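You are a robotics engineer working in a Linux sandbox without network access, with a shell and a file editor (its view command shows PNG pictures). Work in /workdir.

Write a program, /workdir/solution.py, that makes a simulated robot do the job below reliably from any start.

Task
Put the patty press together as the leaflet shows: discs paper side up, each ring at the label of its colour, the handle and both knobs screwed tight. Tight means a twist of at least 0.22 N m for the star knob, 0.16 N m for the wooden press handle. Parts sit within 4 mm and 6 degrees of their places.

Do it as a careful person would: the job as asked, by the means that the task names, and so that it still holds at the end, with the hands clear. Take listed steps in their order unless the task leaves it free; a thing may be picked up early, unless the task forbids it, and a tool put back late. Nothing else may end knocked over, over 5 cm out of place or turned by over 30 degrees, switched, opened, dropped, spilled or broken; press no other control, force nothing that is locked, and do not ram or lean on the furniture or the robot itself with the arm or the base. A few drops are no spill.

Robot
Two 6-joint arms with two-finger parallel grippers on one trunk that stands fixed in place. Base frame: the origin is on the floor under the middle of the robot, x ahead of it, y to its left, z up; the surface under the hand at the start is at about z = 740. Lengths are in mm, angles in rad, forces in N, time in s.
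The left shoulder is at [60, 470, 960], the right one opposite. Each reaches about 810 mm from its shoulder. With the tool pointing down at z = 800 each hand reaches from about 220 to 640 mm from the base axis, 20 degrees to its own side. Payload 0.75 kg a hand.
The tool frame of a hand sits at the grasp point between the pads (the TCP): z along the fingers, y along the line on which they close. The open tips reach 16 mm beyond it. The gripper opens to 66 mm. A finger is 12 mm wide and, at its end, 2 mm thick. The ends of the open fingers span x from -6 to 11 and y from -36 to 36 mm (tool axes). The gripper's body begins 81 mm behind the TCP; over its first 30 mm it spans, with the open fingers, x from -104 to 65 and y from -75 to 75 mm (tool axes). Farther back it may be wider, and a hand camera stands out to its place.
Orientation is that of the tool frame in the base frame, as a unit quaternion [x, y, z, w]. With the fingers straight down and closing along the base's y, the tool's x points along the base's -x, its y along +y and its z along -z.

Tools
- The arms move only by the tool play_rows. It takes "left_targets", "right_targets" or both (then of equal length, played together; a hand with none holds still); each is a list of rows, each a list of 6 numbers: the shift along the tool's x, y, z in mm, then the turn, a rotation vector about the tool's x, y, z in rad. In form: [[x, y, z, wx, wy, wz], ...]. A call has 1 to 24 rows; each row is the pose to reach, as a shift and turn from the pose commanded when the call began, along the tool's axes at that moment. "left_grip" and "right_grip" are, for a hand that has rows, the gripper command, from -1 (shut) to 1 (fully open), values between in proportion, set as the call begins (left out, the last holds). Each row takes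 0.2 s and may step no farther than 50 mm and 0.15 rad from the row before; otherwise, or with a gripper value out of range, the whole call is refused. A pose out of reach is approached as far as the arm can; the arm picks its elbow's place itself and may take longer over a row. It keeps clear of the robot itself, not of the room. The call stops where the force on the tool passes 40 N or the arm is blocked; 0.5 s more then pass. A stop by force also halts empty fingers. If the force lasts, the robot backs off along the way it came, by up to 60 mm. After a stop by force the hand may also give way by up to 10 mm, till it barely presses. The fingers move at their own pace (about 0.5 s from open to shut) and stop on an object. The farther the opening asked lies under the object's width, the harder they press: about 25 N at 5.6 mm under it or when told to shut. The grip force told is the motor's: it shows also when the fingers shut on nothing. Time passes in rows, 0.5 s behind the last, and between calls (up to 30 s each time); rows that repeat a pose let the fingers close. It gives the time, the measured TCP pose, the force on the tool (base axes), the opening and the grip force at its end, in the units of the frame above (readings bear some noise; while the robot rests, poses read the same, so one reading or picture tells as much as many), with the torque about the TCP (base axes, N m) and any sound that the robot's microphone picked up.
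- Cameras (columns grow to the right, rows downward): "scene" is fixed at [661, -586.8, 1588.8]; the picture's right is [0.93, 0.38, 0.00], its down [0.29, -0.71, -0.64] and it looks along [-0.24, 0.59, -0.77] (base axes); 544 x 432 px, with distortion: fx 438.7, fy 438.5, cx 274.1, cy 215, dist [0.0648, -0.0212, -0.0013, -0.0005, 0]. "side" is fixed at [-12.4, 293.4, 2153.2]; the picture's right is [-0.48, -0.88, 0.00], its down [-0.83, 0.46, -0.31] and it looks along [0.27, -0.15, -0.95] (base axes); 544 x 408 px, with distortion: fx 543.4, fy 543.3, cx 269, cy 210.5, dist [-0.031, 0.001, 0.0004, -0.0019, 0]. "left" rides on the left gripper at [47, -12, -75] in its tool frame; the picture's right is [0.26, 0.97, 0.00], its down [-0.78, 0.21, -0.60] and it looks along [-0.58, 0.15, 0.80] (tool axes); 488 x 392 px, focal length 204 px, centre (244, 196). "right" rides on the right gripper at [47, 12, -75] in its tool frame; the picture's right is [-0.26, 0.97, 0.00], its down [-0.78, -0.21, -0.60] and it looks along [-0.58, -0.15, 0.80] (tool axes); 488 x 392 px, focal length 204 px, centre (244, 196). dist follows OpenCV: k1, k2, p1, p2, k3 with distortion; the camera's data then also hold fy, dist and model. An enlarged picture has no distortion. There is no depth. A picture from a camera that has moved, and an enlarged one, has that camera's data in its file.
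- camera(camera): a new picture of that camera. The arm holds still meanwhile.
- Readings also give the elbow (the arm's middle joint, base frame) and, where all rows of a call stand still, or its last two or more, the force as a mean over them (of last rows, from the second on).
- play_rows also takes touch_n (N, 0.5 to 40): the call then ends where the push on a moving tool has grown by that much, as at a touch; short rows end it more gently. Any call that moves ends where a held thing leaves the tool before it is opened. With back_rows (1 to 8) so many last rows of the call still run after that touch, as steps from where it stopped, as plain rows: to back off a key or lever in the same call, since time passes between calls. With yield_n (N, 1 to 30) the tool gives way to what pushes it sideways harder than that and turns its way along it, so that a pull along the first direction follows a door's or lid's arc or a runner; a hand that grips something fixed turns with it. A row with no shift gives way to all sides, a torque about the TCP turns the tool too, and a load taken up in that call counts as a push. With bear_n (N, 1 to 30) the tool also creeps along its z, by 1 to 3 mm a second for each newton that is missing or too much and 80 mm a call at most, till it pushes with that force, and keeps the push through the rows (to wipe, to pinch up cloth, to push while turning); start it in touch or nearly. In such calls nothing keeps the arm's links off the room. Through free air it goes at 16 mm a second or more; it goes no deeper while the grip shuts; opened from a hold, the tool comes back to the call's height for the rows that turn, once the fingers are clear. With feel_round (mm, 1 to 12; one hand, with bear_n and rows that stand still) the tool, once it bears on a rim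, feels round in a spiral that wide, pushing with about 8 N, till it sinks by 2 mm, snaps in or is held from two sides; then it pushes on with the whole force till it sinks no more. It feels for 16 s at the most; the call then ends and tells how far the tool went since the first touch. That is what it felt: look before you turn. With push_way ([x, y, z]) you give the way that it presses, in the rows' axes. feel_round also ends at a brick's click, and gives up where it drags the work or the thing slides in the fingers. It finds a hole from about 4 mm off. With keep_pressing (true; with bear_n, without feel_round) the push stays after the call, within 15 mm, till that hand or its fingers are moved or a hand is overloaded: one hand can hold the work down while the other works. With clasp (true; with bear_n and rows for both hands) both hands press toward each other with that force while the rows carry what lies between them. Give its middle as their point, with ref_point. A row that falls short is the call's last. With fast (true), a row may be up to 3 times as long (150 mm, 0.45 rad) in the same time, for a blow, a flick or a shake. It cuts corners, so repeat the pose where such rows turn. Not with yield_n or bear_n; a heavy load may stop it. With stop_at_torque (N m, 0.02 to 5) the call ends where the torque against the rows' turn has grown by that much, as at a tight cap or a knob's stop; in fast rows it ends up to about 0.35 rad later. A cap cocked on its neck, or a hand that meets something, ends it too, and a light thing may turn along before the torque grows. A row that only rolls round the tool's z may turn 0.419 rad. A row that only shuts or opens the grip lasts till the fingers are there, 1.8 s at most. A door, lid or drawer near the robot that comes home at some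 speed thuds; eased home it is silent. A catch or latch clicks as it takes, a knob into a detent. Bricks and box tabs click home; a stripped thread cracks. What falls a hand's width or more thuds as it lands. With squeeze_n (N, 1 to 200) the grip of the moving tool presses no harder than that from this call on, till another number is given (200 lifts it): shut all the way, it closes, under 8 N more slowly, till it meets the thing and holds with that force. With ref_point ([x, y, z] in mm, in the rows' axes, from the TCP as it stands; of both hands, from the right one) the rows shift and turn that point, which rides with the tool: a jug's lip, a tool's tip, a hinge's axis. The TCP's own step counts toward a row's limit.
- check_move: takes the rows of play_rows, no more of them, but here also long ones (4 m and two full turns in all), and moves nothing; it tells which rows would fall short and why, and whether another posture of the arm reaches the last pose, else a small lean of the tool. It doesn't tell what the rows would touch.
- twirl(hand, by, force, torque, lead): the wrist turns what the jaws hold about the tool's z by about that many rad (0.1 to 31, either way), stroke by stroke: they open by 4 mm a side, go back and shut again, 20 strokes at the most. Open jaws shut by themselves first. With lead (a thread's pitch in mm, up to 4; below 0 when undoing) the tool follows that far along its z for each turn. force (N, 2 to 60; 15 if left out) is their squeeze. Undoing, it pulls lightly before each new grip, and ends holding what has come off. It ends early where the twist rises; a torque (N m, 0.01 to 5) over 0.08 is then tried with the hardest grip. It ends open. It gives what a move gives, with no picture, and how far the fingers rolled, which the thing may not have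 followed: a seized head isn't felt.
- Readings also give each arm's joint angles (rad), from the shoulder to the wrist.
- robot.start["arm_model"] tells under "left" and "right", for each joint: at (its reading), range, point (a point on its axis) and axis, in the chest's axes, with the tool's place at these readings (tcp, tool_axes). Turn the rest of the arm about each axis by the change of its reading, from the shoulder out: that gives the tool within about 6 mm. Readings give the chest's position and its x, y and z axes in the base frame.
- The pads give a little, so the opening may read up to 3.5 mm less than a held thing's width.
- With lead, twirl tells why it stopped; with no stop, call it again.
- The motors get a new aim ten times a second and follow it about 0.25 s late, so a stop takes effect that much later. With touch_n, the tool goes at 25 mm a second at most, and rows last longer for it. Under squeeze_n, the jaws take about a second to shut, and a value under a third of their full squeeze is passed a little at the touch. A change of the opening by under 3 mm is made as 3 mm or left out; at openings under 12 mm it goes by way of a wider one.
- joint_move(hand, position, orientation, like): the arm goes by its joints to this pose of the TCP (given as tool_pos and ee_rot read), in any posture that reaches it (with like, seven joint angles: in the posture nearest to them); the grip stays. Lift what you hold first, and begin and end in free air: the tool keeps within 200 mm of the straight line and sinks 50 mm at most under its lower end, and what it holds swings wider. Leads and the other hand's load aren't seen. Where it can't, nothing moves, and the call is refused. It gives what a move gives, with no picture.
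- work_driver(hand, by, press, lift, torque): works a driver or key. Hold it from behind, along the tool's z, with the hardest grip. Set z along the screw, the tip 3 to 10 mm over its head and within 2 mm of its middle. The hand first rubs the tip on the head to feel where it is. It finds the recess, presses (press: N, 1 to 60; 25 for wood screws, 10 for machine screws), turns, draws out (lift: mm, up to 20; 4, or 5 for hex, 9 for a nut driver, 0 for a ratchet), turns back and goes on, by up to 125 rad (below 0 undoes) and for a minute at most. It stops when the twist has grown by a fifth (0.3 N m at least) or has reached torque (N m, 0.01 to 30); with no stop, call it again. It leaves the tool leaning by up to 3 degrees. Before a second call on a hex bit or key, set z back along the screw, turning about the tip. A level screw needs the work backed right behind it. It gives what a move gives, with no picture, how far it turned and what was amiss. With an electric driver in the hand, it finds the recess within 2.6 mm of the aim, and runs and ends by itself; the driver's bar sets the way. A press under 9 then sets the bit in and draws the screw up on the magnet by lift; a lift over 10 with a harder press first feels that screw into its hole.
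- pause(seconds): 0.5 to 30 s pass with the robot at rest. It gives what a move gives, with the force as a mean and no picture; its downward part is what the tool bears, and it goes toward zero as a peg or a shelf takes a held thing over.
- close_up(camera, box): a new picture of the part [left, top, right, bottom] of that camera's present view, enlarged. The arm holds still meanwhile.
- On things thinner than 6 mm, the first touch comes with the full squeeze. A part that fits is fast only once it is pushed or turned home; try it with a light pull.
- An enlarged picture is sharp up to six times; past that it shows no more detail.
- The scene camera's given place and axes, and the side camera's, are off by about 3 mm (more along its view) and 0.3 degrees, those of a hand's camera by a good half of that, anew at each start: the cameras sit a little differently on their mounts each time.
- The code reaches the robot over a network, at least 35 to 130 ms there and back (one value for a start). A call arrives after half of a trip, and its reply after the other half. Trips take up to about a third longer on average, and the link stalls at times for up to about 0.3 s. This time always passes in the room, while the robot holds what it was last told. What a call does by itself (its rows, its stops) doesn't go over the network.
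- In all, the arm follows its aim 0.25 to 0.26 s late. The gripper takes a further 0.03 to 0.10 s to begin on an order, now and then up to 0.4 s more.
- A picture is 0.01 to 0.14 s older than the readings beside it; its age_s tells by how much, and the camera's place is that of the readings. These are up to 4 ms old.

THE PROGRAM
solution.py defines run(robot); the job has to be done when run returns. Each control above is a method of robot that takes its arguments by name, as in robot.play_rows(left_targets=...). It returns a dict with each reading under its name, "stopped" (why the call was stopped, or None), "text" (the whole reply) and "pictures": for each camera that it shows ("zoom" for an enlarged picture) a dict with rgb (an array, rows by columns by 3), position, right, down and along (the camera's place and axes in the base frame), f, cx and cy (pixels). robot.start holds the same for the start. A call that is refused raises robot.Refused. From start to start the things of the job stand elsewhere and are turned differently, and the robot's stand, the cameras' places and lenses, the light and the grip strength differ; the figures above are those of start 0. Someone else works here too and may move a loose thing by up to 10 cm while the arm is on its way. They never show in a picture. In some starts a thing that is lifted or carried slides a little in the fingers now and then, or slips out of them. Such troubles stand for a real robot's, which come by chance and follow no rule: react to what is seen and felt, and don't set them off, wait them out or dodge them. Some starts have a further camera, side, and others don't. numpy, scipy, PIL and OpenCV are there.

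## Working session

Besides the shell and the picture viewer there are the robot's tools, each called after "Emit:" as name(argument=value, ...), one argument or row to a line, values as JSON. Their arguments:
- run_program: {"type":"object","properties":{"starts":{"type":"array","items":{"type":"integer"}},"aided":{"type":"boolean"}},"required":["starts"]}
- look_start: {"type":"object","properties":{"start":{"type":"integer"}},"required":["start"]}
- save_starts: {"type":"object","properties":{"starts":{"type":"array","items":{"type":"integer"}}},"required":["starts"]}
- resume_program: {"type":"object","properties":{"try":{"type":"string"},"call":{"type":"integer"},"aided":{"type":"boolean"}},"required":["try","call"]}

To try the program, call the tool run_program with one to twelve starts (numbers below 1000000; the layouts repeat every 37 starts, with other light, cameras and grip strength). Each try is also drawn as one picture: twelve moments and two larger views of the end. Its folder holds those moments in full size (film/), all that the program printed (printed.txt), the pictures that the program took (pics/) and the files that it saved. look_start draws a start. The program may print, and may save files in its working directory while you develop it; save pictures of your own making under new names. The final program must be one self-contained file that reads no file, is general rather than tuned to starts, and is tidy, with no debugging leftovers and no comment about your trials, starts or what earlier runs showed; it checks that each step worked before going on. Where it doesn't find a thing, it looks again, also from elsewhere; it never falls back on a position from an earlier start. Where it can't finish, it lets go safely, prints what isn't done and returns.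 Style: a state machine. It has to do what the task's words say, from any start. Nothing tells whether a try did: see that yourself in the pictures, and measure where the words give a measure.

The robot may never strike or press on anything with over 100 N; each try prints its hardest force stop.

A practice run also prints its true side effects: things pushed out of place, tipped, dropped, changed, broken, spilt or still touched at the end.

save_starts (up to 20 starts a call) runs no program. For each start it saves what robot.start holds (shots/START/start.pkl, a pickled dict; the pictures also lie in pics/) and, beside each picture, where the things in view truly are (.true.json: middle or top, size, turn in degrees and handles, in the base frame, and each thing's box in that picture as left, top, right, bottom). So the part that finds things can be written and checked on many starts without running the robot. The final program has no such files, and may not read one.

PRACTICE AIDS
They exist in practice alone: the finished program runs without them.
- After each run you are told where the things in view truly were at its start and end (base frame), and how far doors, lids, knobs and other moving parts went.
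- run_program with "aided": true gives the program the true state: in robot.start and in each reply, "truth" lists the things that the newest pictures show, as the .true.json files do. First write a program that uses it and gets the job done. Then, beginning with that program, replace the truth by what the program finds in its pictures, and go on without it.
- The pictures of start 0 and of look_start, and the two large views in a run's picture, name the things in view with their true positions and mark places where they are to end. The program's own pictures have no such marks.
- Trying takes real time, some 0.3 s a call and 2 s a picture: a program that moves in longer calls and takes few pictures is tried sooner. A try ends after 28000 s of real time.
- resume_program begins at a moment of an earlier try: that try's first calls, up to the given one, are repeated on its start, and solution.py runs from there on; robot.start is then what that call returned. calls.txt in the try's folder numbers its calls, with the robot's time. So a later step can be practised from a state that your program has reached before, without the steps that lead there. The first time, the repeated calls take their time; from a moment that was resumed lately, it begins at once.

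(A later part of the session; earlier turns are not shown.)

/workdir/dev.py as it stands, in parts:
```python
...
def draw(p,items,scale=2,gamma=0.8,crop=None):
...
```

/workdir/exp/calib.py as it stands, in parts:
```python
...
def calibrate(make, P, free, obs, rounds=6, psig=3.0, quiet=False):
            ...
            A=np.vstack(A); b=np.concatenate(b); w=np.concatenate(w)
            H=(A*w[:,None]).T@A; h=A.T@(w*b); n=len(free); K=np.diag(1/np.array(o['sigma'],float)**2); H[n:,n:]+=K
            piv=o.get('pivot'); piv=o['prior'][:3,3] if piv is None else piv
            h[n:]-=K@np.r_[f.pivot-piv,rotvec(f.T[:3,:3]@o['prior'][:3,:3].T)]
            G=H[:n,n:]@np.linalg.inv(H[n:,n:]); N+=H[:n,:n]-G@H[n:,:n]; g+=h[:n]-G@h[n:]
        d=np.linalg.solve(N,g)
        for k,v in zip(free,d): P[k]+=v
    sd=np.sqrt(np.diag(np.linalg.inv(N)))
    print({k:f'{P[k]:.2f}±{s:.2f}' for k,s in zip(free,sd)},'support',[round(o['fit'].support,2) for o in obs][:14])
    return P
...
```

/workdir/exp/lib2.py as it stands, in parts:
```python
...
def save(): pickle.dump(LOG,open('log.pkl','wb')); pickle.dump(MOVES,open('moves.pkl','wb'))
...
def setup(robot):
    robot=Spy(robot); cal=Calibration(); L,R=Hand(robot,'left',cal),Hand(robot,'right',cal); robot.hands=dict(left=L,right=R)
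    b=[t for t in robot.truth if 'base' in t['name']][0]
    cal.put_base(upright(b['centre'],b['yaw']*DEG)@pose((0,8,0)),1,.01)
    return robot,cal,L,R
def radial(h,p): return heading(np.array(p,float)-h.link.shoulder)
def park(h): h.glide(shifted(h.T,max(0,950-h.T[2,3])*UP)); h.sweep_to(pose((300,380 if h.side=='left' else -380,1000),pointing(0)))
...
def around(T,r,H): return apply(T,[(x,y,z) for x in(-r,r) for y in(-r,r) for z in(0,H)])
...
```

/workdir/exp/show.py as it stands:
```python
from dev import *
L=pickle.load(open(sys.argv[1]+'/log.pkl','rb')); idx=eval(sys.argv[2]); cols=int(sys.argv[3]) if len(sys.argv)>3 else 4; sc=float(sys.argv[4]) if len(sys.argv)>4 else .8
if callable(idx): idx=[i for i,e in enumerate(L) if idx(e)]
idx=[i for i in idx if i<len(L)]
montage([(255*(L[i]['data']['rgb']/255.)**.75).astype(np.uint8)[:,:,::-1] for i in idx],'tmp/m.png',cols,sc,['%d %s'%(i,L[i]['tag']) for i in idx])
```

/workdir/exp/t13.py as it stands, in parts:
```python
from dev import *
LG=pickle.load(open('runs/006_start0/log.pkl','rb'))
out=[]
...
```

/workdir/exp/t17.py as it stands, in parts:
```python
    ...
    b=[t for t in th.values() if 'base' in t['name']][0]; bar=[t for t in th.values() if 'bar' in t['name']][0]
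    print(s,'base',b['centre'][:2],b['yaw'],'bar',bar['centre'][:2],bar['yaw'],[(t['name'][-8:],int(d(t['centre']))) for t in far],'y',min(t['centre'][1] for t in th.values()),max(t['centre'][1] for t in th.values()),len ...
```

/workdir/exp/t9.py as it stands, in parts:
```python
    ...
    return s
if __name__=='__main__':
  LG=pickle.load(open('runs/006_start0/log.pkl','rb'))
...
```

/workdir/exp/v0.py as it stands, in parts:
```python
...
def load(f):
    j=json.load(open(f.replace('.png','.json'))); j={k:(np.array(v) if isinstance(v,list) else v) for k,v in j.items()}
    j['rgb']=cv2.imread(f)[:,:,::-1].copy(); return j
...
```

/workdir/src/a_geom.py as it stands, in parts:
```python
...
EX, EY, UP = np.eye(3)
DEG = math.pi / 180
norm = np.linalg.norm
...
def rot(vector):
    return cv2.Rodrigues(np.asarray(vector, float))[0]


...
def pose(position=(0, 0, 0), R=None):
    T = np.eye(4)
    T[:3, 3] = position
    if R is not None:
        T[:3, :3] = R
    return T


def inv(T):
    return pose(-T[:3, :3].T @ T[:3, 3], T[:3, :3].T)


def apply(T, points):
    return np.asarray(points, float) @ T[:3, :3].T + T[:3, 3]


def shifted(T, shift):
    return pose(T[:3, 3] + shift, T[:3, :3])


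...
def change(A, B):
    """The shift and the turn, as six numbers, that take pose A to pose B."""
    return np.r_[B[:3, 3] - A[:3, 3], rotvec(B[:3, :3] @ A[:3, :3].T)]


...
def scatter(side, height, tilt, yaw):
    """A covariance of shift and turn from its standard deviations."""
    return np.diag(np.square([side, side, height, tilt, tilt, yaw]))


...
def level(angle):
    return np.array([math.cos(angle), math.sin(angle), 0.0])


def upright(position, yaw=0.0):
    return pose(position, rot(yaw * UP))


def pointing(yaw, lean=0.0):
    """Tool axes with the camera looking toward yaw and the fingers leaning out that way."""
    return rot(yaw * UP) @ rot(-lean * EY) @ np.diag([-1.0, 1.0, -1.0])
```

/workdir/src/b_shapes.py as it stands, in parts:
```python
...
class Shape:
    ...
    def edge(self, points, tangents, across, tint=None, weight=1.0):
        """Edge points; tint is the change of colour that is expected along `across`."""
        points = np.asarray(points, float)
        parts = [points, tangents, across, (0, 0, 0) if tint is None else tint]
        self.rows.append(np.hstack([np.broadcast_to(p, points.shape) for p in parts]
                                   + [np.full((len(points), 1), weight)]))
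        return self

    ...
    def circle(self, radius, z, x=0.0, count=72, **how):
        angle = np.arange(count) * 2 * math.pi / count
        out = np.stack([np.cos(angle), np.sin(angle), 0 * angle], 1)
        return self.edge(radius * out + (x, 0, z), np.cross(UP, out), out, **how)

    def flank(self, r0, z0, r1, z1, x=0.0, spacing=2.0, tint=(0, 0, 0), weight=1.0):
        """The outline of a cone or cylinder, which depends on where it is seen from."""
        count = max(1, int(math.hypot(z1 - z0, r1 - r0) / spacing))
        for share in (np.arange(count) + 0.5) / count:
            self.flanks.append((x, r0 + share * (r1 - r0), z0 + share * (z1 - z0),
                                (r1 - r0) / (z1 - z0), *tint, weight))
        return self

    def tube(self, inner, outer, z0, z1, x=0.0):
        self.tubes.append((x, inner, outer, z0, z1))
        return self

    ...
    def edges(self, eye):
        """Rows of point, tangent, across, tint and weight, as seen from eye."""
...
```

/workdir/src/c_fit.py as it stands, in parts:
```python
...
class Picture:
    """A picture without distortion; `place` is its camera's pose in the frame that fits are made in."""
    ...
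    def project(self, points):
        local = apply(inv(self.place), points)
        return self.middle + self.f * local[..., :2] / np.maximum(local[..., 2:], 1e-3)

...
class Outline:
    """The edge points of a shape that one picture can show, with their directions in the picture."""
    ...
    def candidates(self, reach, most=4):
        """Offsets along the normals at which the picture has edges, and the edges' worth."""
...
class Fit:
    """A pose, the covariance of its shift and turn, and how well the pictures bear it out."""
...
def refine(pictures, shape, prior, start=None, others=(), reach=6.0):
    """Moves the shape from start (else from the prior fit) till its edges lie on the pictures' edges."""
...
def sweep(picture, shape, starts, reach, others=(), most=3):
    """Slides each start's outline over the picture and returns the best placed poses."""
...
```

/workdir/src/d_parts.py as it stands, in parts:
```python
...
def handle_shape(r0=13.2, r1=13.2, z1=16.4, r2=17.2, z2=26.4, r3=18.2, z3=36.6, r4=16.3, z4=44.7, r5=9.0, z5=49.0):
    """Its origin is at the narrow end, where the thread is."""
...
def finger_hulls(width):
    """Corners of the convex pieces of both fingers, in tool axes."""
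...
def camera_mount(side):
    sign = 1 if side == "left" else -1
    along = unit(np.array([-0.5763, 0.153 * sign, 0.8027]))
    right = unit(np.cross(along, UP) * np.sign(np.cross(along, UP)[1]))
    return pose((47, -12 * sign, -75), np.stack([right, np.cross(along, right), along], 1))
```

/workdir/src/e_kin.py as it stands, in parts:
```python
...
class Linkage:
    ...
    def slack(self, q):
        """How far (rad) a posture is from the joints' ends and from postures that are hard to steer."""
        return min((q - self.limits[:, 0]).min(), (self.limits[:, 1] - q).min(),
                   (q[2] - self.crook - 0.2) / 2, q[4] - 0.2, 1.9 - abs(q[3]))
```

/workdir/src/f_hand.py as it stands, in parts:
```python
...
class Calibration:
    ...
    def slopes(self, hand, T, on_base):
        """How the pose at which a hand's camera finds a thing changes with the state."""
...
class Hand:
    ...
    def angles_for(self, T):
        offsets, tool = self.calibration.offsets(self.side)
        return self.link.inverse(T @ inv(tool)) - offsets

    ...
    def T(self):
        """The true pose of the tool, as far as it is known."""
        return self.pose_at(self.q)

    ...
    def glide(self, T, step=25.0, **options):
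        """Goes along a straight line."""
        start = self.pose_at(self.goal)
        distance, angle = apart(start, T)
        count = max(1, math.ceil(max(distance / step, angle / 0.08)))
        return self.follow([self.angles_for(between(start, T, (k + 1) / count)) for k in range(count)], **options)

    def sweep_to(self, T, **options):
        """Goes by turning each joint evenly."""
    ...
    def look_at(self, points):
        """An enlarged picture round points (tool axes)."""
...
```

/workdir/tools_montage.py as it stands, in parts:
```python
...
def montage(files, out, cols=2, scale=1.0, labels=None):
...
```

View /workdir/tmp/m.png

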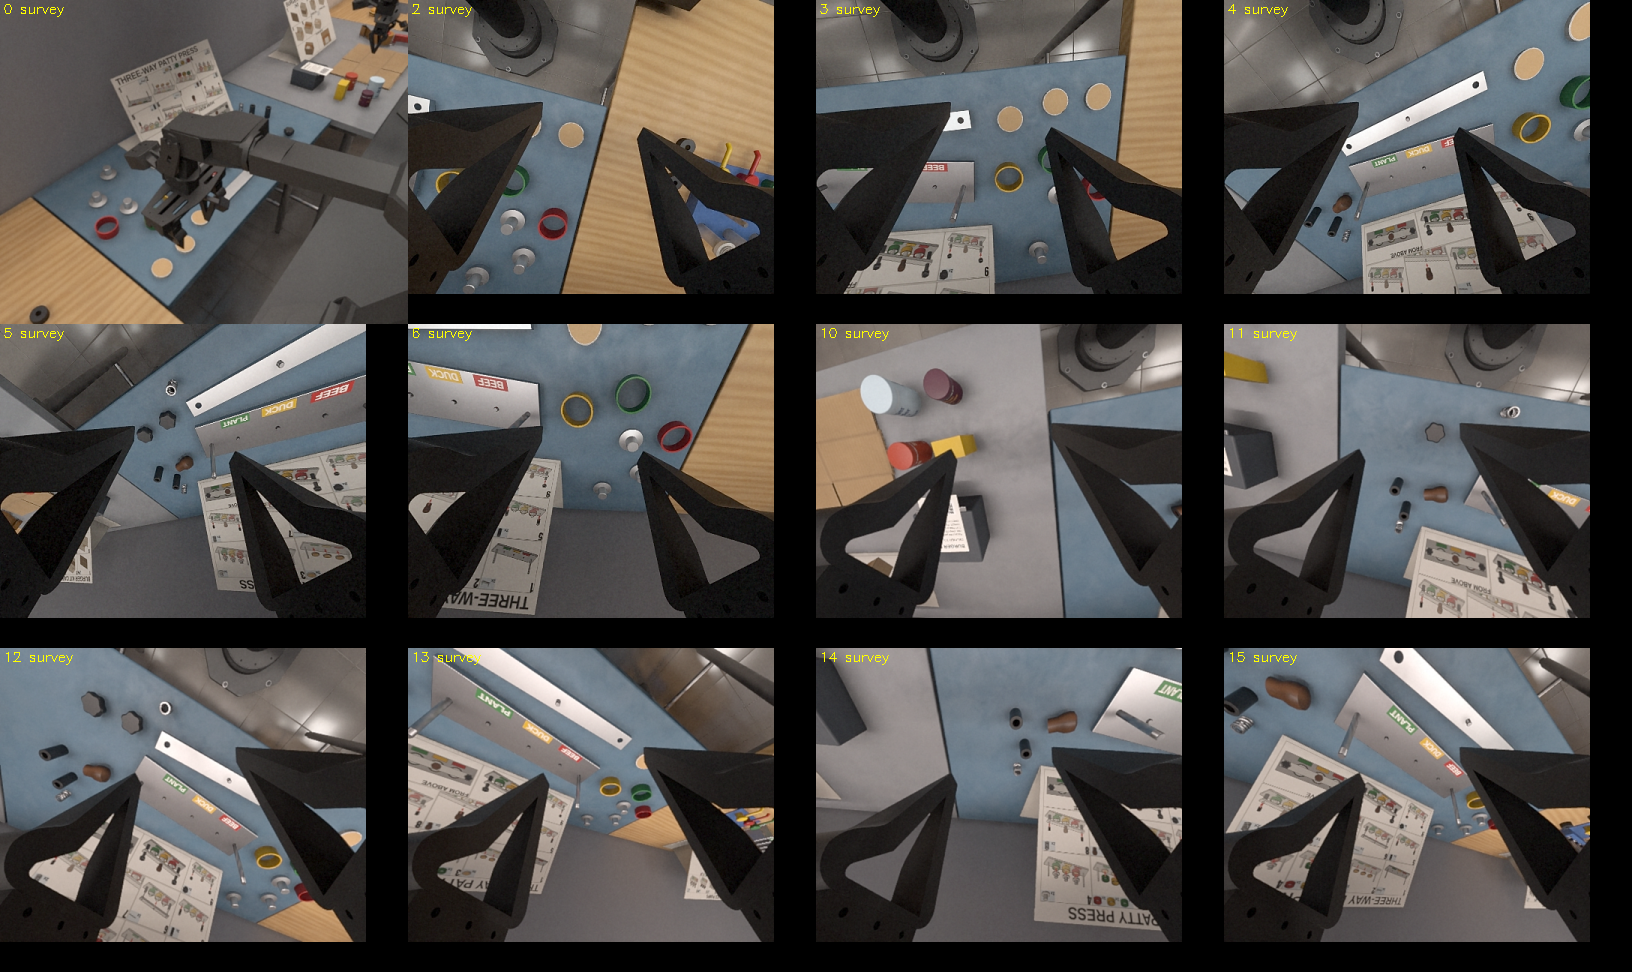

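```bash
cd /workdir && cat > exp/t19.py <<'EOF'
from calib import *
import inspect,time
def defaults(f): return {k:v.default for k,v in inspect.signature(f).parameters.items() if v.default is not inspect._empty}
def pic(e,place=None):
    p=Picture(e['data'],e['mount'])
    for hull in finger_hulls(e['width']): cv2.fillConvexPoly(p.covered,cv2.convexHull(np.clip(p.project(hull),-8000,8000).astype(np.int32)),1)
    p.place=(e['T'] if place is None else place)@e['mount']; return p
def calibrate(make,P,free,obs,rounds=7,psig=2.0):
    """obs: dict(pics,T,prior(Fit),others)"""
    P=dict(P);P0=dict(P);n=len(free)
    for it in range(rounds):
        N=np.eye(n)/psig**2; g=np.array([(P0[k]-P[k])/psig**2 for k in free]); S=make(**P)
        alt=[]
        for name in free:
            sg=1; S2=make(**{**P,name:P[name]+1e-4})
            if len(S2.edges(np.array([500.,300,300])))!=len(S.edges(np.array([500.,300,300]))): sg=-1; S2=make(**{**P,name:P[name]-1e-4})
            alt.append((sg,S2))
        for o in obs:
            f=refine(o['pics'],S,o['prior'],o['T'],o.get('others',()),reach=o.get('reach',5) if it<2 else 3); o['T']=f.T; o['fit']=f
            A=[];b=[];w=[]
            for p in o['pics']:
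                ol=Outline(p,S,f.T,o.get('others',()))
                if len(ol.local)<3: continue
                eye=apply(inv(f.T),p.place[:3,3]); rows=S.edges(eye); idx=np.array([np.argmin(norm(rows[:,:3]-l,axis=1)) for l in ol.local])
                wide=[6,4,3,2,2,2,2,2,2,2][it]; off,wo=ol.candidates(wide); bel=wo*np.exp(-.5*(off/(wide*.45))**2); k=bel.argmax(1)
                J=[]
                for sg,S2 in alt:
                    r2=S2.edges(eye); J.append(sg*((p.project(apply(f.T,r2[idx,:3]))-ol.pixels)*ol.normal).sum(1)/1e-4 if len(r2)==len(rows) else 0*ol.weight)
                A.append(np.c_[np.array(J).T,ol.slopes(f.T)]); b.append(off[np.arange(len(k)),k]); w.append(bel.max(1)/(bel.max(1)+.15))
            if not A: continue
            A=np.vstack(A);b=np.concatenate(b);w=np.concatenate(w); H=(A*w[:,None]).T@A; h=A.T@(w*b); K=np.linalg.inv(o['prior'].spread); H[n:,n:]+=K; h[n:]-=K@change(o['prior'].T,f.T)
            G=H[:n,n:]@np.linalg.inv(H[n:,n:]); N+=H[:n,:n]-G@H[n:,:n]; g+=h[:n]-G@h[n:]
        for k,v in zip(free,np.linalg.solve(N,g)): P[k]+=v
    print({k:f'{P[k]:.2f}±{s:.2f}' for k,s in zip(free,np.sqrt(np.diag(np.linalg.inv(N))))},'support',[round(float(o['fit'].support),2) for o in obs][:14])
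    return P
if __name__=='__main__':
    L=pickle.load(open('runs/008_start0/log.pkl','rb'))
    print([(i,e['tag'],int(e['data']['f'])) for i,e in enumerate(L)])
    LG=pickle.load(open('runs/006_start0/log.pkl','rb'))
    E={'left':pose((.5,-1.5,-3),rot(np.array([.9,-.3,-3.2])*DEG)),'right':pose((2,-1.5,0),rot(np.array([1.5,1.4,-.8])*DEG))}
    MT={'left':inv(pose((-2.39,.65,2.98),rot(np.array([.01,.03,.21])*DEG)))@camera_mount('left'),'right':inv(pose((-1.06,-1.22,2.04),rot(np.array([.05,.04,.1])*DEG)))@camera_mount('right')}
    out=[]
    for name,mk,at,free in (('follower',follower_shape,(515,260),['h','r','top','ch','foot','h2']),('spring',spring_shape,(507,-224),['R','r','F']),('knob',knob_shape,(317,-226),['R','a','top','ta','h1','h0'])):
        obs=[]; es=[e for e in LG if e['tag']==name]
        for w,z in zip(es[::2],es[1::2]):
            pics=[pic(dict(data=e['data'],mount=MT[w['side']],width=66,T=w['read']@E[w['side']])) for e in (w,z)]
            S=mk(); T=upright((*at,740)); starts=[T]; prior=Fit(T,scatter(5,2,.012,3))
            if name=='knob': starts=[upright((*at,740),a*DEG) for a in range(0,60,10)]
            c=sweep(pics[1],S,starts,70,most=5)
            f=max([refine(pics[1:],S,prior,T,reach=14) for T in c],key=lambda f:f.support)
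            obs.append(dict(pics=pics[1:],T=f.T,prior=prior,reach=8))
        print(name); P=calibrate(mk,defaults(mk),free,obs)
        out+=[draw(o['pics'][0],[(mk(**P),o['T'])],1,.6) for o in obs]
    montage(out,'tmp/m.png',3,0.9)
EOF
./py exp/t19.py
```

```text
[(0, '', 398), (1, '', 204), (2, '', 204), (3, '', 204), (4, 'pick disc', 467), (5, 'pick disc', 490), (6, 'place disc', 204), (7, 'place disc', 204), (8, 'place disc', 204), (9, 'place disc', 204), (10, 'pick ring', 439), (11, 'pick ring', 425), (12, 'place ring', 204), (13, 'place ring', 204), (14, 'place ring', 204), (15, 'place ring', 204), (16, 'pick follower', 532), (17, 'pick follower', 535), (18, 'place follower', 204), (19, 'place follower', 204), (20, 'place follower', 204), (21, 'place follower', 204), (22, 'place follower', 398), (23, 'place follower', 204), (24, 'place follower', 204), (25, 'place follower', 204), (26, 'pick knob', 548), (27, 'pick knob', 596), (28, 'place knob', 204), (29, 'place knob', 204), (30, 'place knob', 204), (31, 'place knob', 204), (32, 'place knob', 204), (33, 'place knob', 204)]
follower
{'h': '8.42±0.23', 'r': '11.60±0.03', 'top': '11.14±0.04', 'ch': '1.21±0.11', 'foot': '3.21±0.49', 'h2': '8.00±2.00'} support [0.39, 0.42, 0.14]
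spring
{'R': '9.12±0.08', 'r': '6.49±0.06', 'F': '8.97±0.07'} support [0.53, 0.28, 0.47]
knob
{'R': '17.66±0.17', 'a': '1.40±0.02', 'top': '14.85±0.14', 'ta': '1.19±0.02', 'h1': '20.80±0.07', 'h0': '8.83±0.19'} support [0.83, 0.77, 0.81]
```

View /workdir/tmp/m.png

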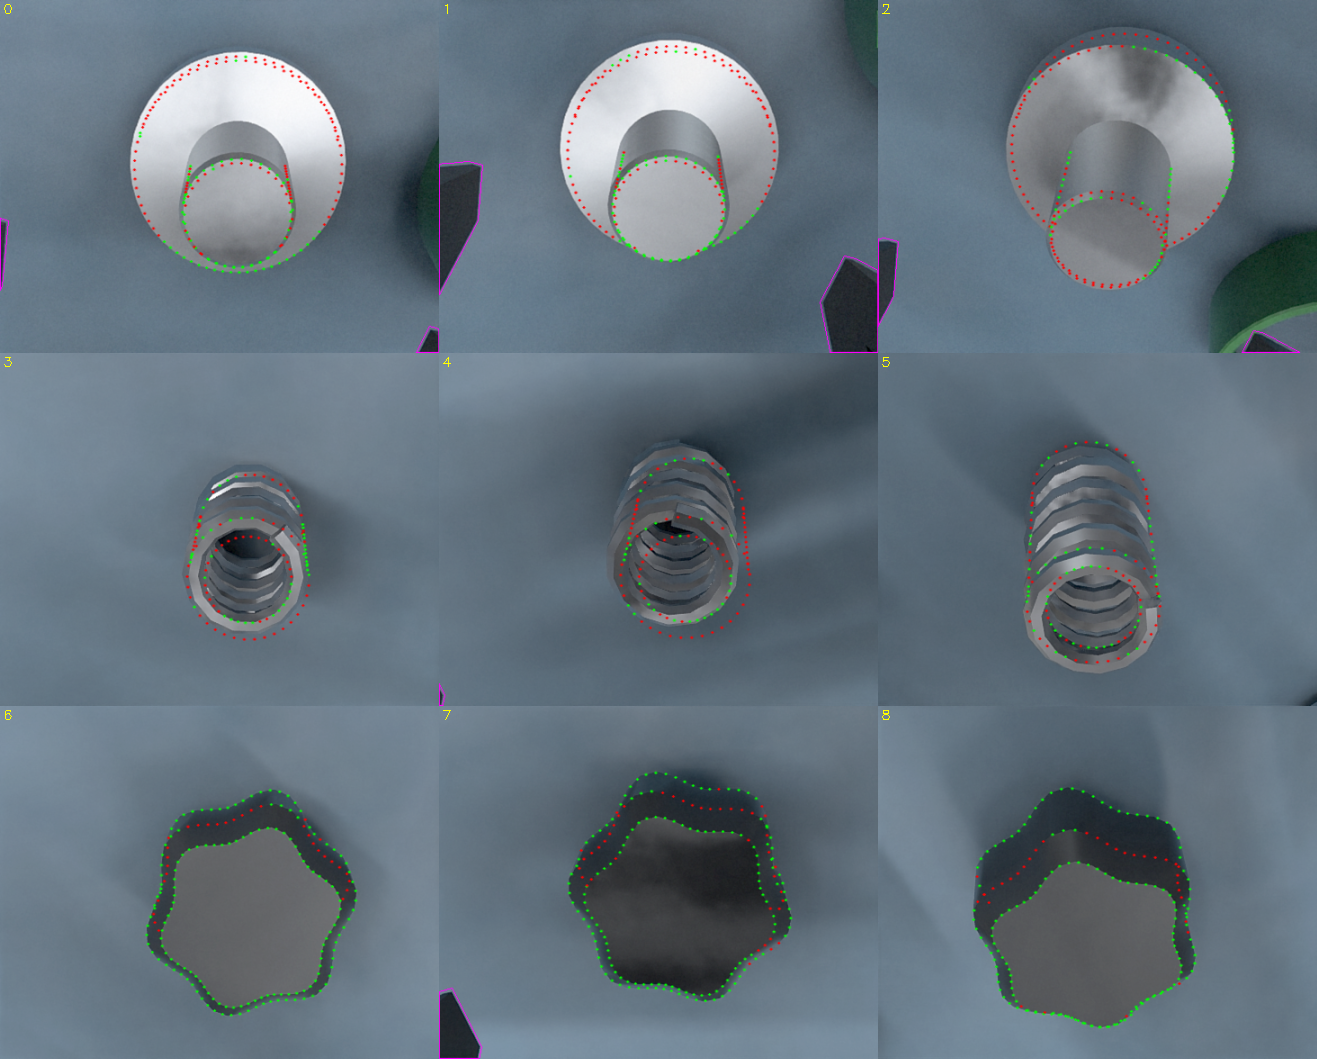

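```bash
cd /workdir && cat > exp/e9.py <<'EOF'
def views(h,name,p,r,H):
    robot=h.robot; p=np.array([*p,740.]); T=upright(p)
    for yaw,lean,up,back in ((0,-20,60,10),(-.7,0,45,0),(.7,0,45,0),(0,25,25,25),(.5,42,18,45),(-.5,42,18,45)):
        y=radial(h,p)+yaw; G=pose(p+(H+up)*UP-back*level(y),pointing(y,lean*DEG))
        if h.link.slack(h.angles_for(G))<0: continue
        h.sweep_to(shifted(G,50*UP)); h.glide(G); robot.tag=name; h.look_at(around(inv(h.T)@T,r+3,H)); h.glide(shifted(G,50*UP))
    h.glide(shifted(h.T,60*UP))
def run(robot):
    robot,cal,L,R=setup(robot)
    try:
        park(R); calibrate(L); views(L,'follower',(515,260),25,36); views(L,'disc',(338,406),25,9); park(L)
        calibrate(R); views(R,'spring',(274,-159),10,30); views(R,'handle',(445,-268),28,36); views(R,'sleeve',(382,-221),11,46)
    finally: save()
EOF
./mkexp exp/e9.py
```

```text
(no output)
```

Emit:
run_program(
  starts=[0],
  aided=true,
)

```text
start 0: the program ran to its end; ended at 188 s after 112 calls; force stops 0; side effects: none; picture: runs/013_start0/film.png
truly, at the start (base frame, mm): patty press base middle [478.0, -7.0, 797.0], turned -85.0 degrees; lifter disc middle [325.0, 203.0, 744.0], turned -91.0 degrees; red mould ring middle [529.0, 443.0, 753.0], turned 151.0 degrees; press follower middle [515.0, 260.0, 758.0], turned 180.0 degrees; lifter disc middle [315.0, 286.0, 744.0], turned 29.0 degrees; yellow mould ring middle [403.0, 228.0, 753.0], turned 83.0 degrees; press follower middle [648.0, 298.0, 758.0], turned -125.0 degrees; lifter disc middle [338.0, 406.0, 744.0], turned 63.0 degrees; green mould ring middle [529.0, 334.0, 753.0], turned -94.0 degrees; press follower middle [628.0, 393.0, 758.0], turned 13.0 degrees; press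 bar middle [329.0, 2.0, 752.0], turned -89.0 degrees; stop sleeve middle [382.0, -221.0, 763.0], turned -53.0 degrees; press spring middle [507.0, -224.0, 755.0], turned 157.0 degrees; stop sleeve middle [383.0, -112.0, 763.0], turned 24.0 degrees; press spring middle [274.0, -159.0, 755.0], turned 51.0 degrees; star knob middle [317.0, -226.0, 752.0], turned -45.0 degrees
truly, at the end (base frame, mm): patty press base middle [478.0, -7.0, 797.0], turned -85.0 degrees; lifter disc middle [325.0, 203.0, 744.0], turned -91.0 degrees; red mould ring middle [529.0, 443.0, 753.0], turned 151.0 degrees; press follower middle [515.0, 260.0, 758.0], turned 180.0 degrees; lifter disc middle [315.0, 286.0, 744.0], turned 29.0 degrees; yellow mould ring middle [403.0, 228.0, 753.0], turned 83.0 degrees; press follower middle [648.0, 298.0, 758.0], turned -125.0 degrees; lifter disc middle [338.0, 406.0, 744.0], turned 63.0 degrees; green mould ring middle [529.0, 334.0, 753.0], turned -94.0 degrees; press follower middle [628.0, 393.0, 758.0], turned 13.0 degrees; press bar middle [329.0, 2.0, 752.0], turned -89.0 degrees; stop sleeve middle [382.0, -221.0, 763.0], turned -53.0 degrees; press spring middle [507.0, -224.0, 755.0], turned 157.0 degrees; stop sleeve middle [383.0, -112.0, 763.0], turned 24.0 degrees; press spring middle [274.0, -159.0, 755.0], turned 51.0 degrees; star knob middle [317.0, -226.0, 752.0], turned -45.0 degrees
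mount True [ 49.36 -12.72 -77.9 ]
   base sup 0.98 n 444 innov [-3.11  1.45 -3.89  1.24 -0.53 -2.77]
   base sup 0.93 n 274 innov [-0.3   0.47  0.21  0.13 -0.28 -0.09]
   base sup 0.98 n 530 innov [ 0.21 -0.66  1.37 -0.13  0.07 -0.11]
mount True [ 48.07  13.2  -76.94]
   base sup 0.99 n 376 innov [-2.44  5.94  3.74  1.76  0.73 -0.37]
   base sup 0.99 n 319 innov [-1.23  0.85  0.75  0.07 -0.17  0.29]
   base sup 0.98 n 527 innov [ 1.33  0.19 -0.06  0.17 -0.03  0.13]
```

```bash
cd /workdir && ./py exp/show.py runs/013_start0 "lambda e:e['tag'] in ('follower','spring','handle') and e['data']['f']>300" 6 .55
```

```text
(no output)
```

View /workdir/tmp/m.png

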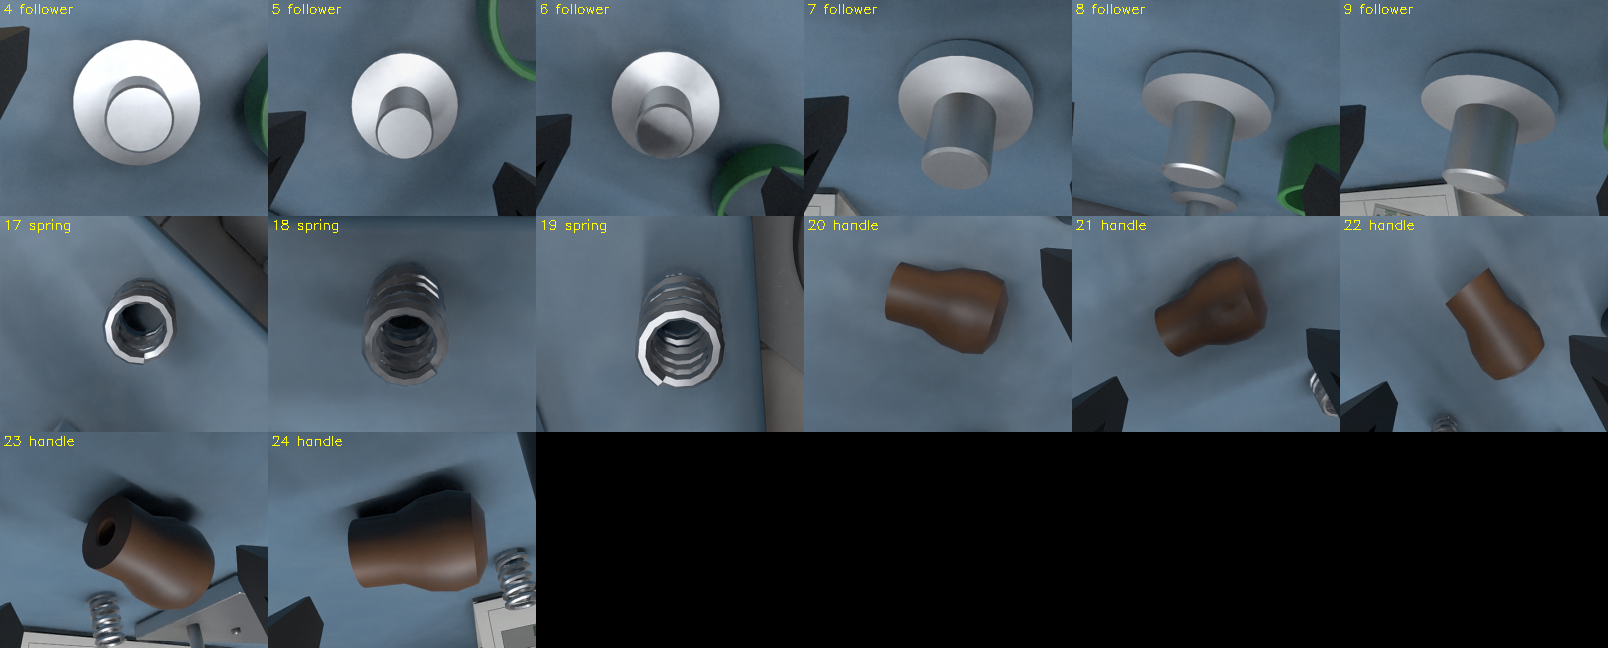

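```bash
cd /workdir && cat > exp/t20.py <<'EOF'
from t19 import *
L=pickle.load(open('runs/013_start0/log.pkl','rb'))
def follower(R=25.0,h=8.0,r=12.0,H=36.0,top=11.0,ch=1.5,foot=1.0,h2=11.0):
    return (Shape().tube(0,R-.3,foot,min(h,7.5)).tube(0,r,0,H-ch).tube(0,top,0,H).flank(r,h2,r,H-ch).flank(R,foot,R,h)
        .circle(R,h).circle(R,foot).circle(r,h2,count=36).circle(top,H,count=36).circle(r,H-ch,count=36))
def spring(R=9.3,r=6.6,H=29.0,pitch=6.0,w=1.0):
    s=Shape().tube(r+.6,R-.6,0,H-pitch)
    a=-np.arange(24*4.5)*15*DEG; out=np.stack([np.cos(a),np.sin(a),0*a],1); z=(H+a*pitch/2/np.pi)[:,None]*UP; t=np.cross(UP,out)
    s.edge((R*out+z-w*UP)[:24],t[:24],out[:24]).edge((r*out+z-w*UP)[:24],t[:24],out[:24])
    s.flank(R-.2,1,R-.2,H-4,weight=.6).circle(R-.2,1.3,count=24,weight=.6)
    return s
def handle(r0=13.2,r1=13.2,z1=16.4,r2=17.2,z2=26.4,r3=18.2,z3=36.6,r4=16.3,z4=44.7,r5=9.0,z5=49.0,b=4.5):
    return handle_shape(r0,r1,z1,r2,z2,r3,z3,r4,z4,r5,z5).circle(b,0,count=16)
out=[]
for name,mk,at,free in (('follower',follower,(515,260),['h','r','top','ch','foot','h2']),('handle',handle,(445,-268),['r0','r1','z1','r2','z2','r3','z3','r4','z4','r5','z5','b']),('disc',disc_shape,(338,406),['paper','ch']),('sleeve',sleeve_shape,(382,-221),['top','m','r','ch'])):
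    obs=[]; es=[e for e in L if e['tag']==name and e['data']['f']>400]
    for e in es:
        pics=[pic(e)]; S=mk(); T=upright((*at,740)); starts=[T]; prior=Fit(T,scatter(3,.7,.006,3))
        if name=='handle':
            starts=[pose((*at,755),rot(a*DEG*UP)@rot(82*DEG*EY))@pose((0,0,-25)) for a in range(0,360,10)]
        c=sweep(pics[0],S,starts,40,most=6)
        f=max([refine(pics,S,prior if name!='handle' else Fit(T,scatter(3,3,.1,.1)),T,reach=12) for T in c],key=lambda f:f.support)
        if name=='handle': prior=Fit(f.T,scatter(3,3,.1,.1)); print(f.T[:3,3],f.T[:3,2],f.support)
        obs.append(dict(pics=pics,T=f.T,prior=prior,reach=8))
    if name=='handle':
        T=obs[0]['T']; T=shifted(T,np.median([o['T'][:3,3] for o in obs],0)-T[:3,3])
        for o in obs: o['prior']=Fit(T,scatter(.7,.7,.05,.05))
    print(name); P=calibrate(mk,defaults(mk),free,obs,psig=1.5)
    for o in obs: print('   ',o['T'][:3,3],o['T'][:3,2])
    if name in('follower','handle'): out+=[draw(o['pics'][0],[(mk(**P),o['T'])],1,.6) for o in obs[-4:]]
montage(out,'tmp/m.png',4,0.8)
print([t for e in L for t in e['truth'] if 'handle' in t['name']][:1])
EOF
./py exp/t20.py
```

```text
follower
{'h': '9.04±0.09', 'r': '11.72±0.02', 'top': '11.08±0.03', 'ch': '1.56±0.10', 'foot': '1.53±0.11', 'h2': '10.94±0.10'} support [0.24, 0.26, 0.35, 0.31, 0.28, 0.16]
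    [515.61 259.74 740.03] [ 0. -0.  1.]
    [515.41 259.84 739.94] [-0.  0.  1.]
    [516.24 260.19 740.38] [0.01 0.   1.  ]
    [517.39 260.07 740.12] [-0. -0.  1.]
    [517.26 261.48 739.93] [-0.  0.  1.]
    [515.41 259.57 740.29] [-0. -0.  1.]
[ 437.52 -287.98  748.93] [-0.    0.99  0.15] 0.9858156028368794
[ 438.16 -288.71  749.71] [0.   0.99 0.15] 0.8560606060606061
[ 437.31 -287.38  750.62] [0.   0.99 0.13] 0.9795918367346939
[ 438.27 -287.6   751.56] [0.01 0.99 0.15] 0.8360655737704918
[ 438.92 -288.61  751.29] [0.02 0.99 0.15] 0.8805970149253731
handle
{'r0': '13.12±0.04', 'r1': '13.15±0.05', 'z1': '16.29±0.22', 'r2': '17.17±0.10', 'z2': '26.38±0.31', 'r3': '18.20±0.06', 'z3': '36.54±0.28', 'r4': '16.21±0.06', 'z4': '44.61±0.10', 'r5': '9.01±0.11', 'z5': '48.73±0.11', 'b': '5.18±0.08'} support [0.99, 0.84, 0.99, 0.95, 0.95]
    [ 437.42 -287.93  749.71] [0.   0.99 0.15]
    [ 438.02 -288.53  750.24] [0.   0.99 0.15]
    [ 437.26 -287.43  751.05] [0.   0.99 0.13]
    [ 438.01 -287.9   751.8 ] [0.01 0.99 0.15]
    [ 438.21 -288.4   751.69] [0.01 0.99 0.15]
disc
{'paper': '23.57±0.03', 'ch': '2.94±0.11'} support [0.48, 0.65, 0.17]
    [339.28 405.72 740.07] [ 0.01 -0.    1.  ]
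    [339.72 406.07 740.08] [-0.  0.  1.]
    [338.04 406.1  739.99] [ 0. -0.  1.]
sleeve
{'top': '10.94±0.02', 'm': '6.65±0.02', 'r': '5.63±0.02', 'ch': '0.90±0.04'} support [0.97, 0.92, 0.9, 0.88, 0.9]
    [ 381.63 -221.47  739.98] [-0. -0.  1.]
    [ 382.27 -221.72  739.9 ] [-0. -0.  1.]
    [ 381.91 -221.02  739.88] [-0. -0.  1.]
    [ 383.28 -221.95  739.71] [0.   0.01 1.  ]
    [ 382.06 -222.17  739.2 ] [0.01 0.   1.  ]
[]
```

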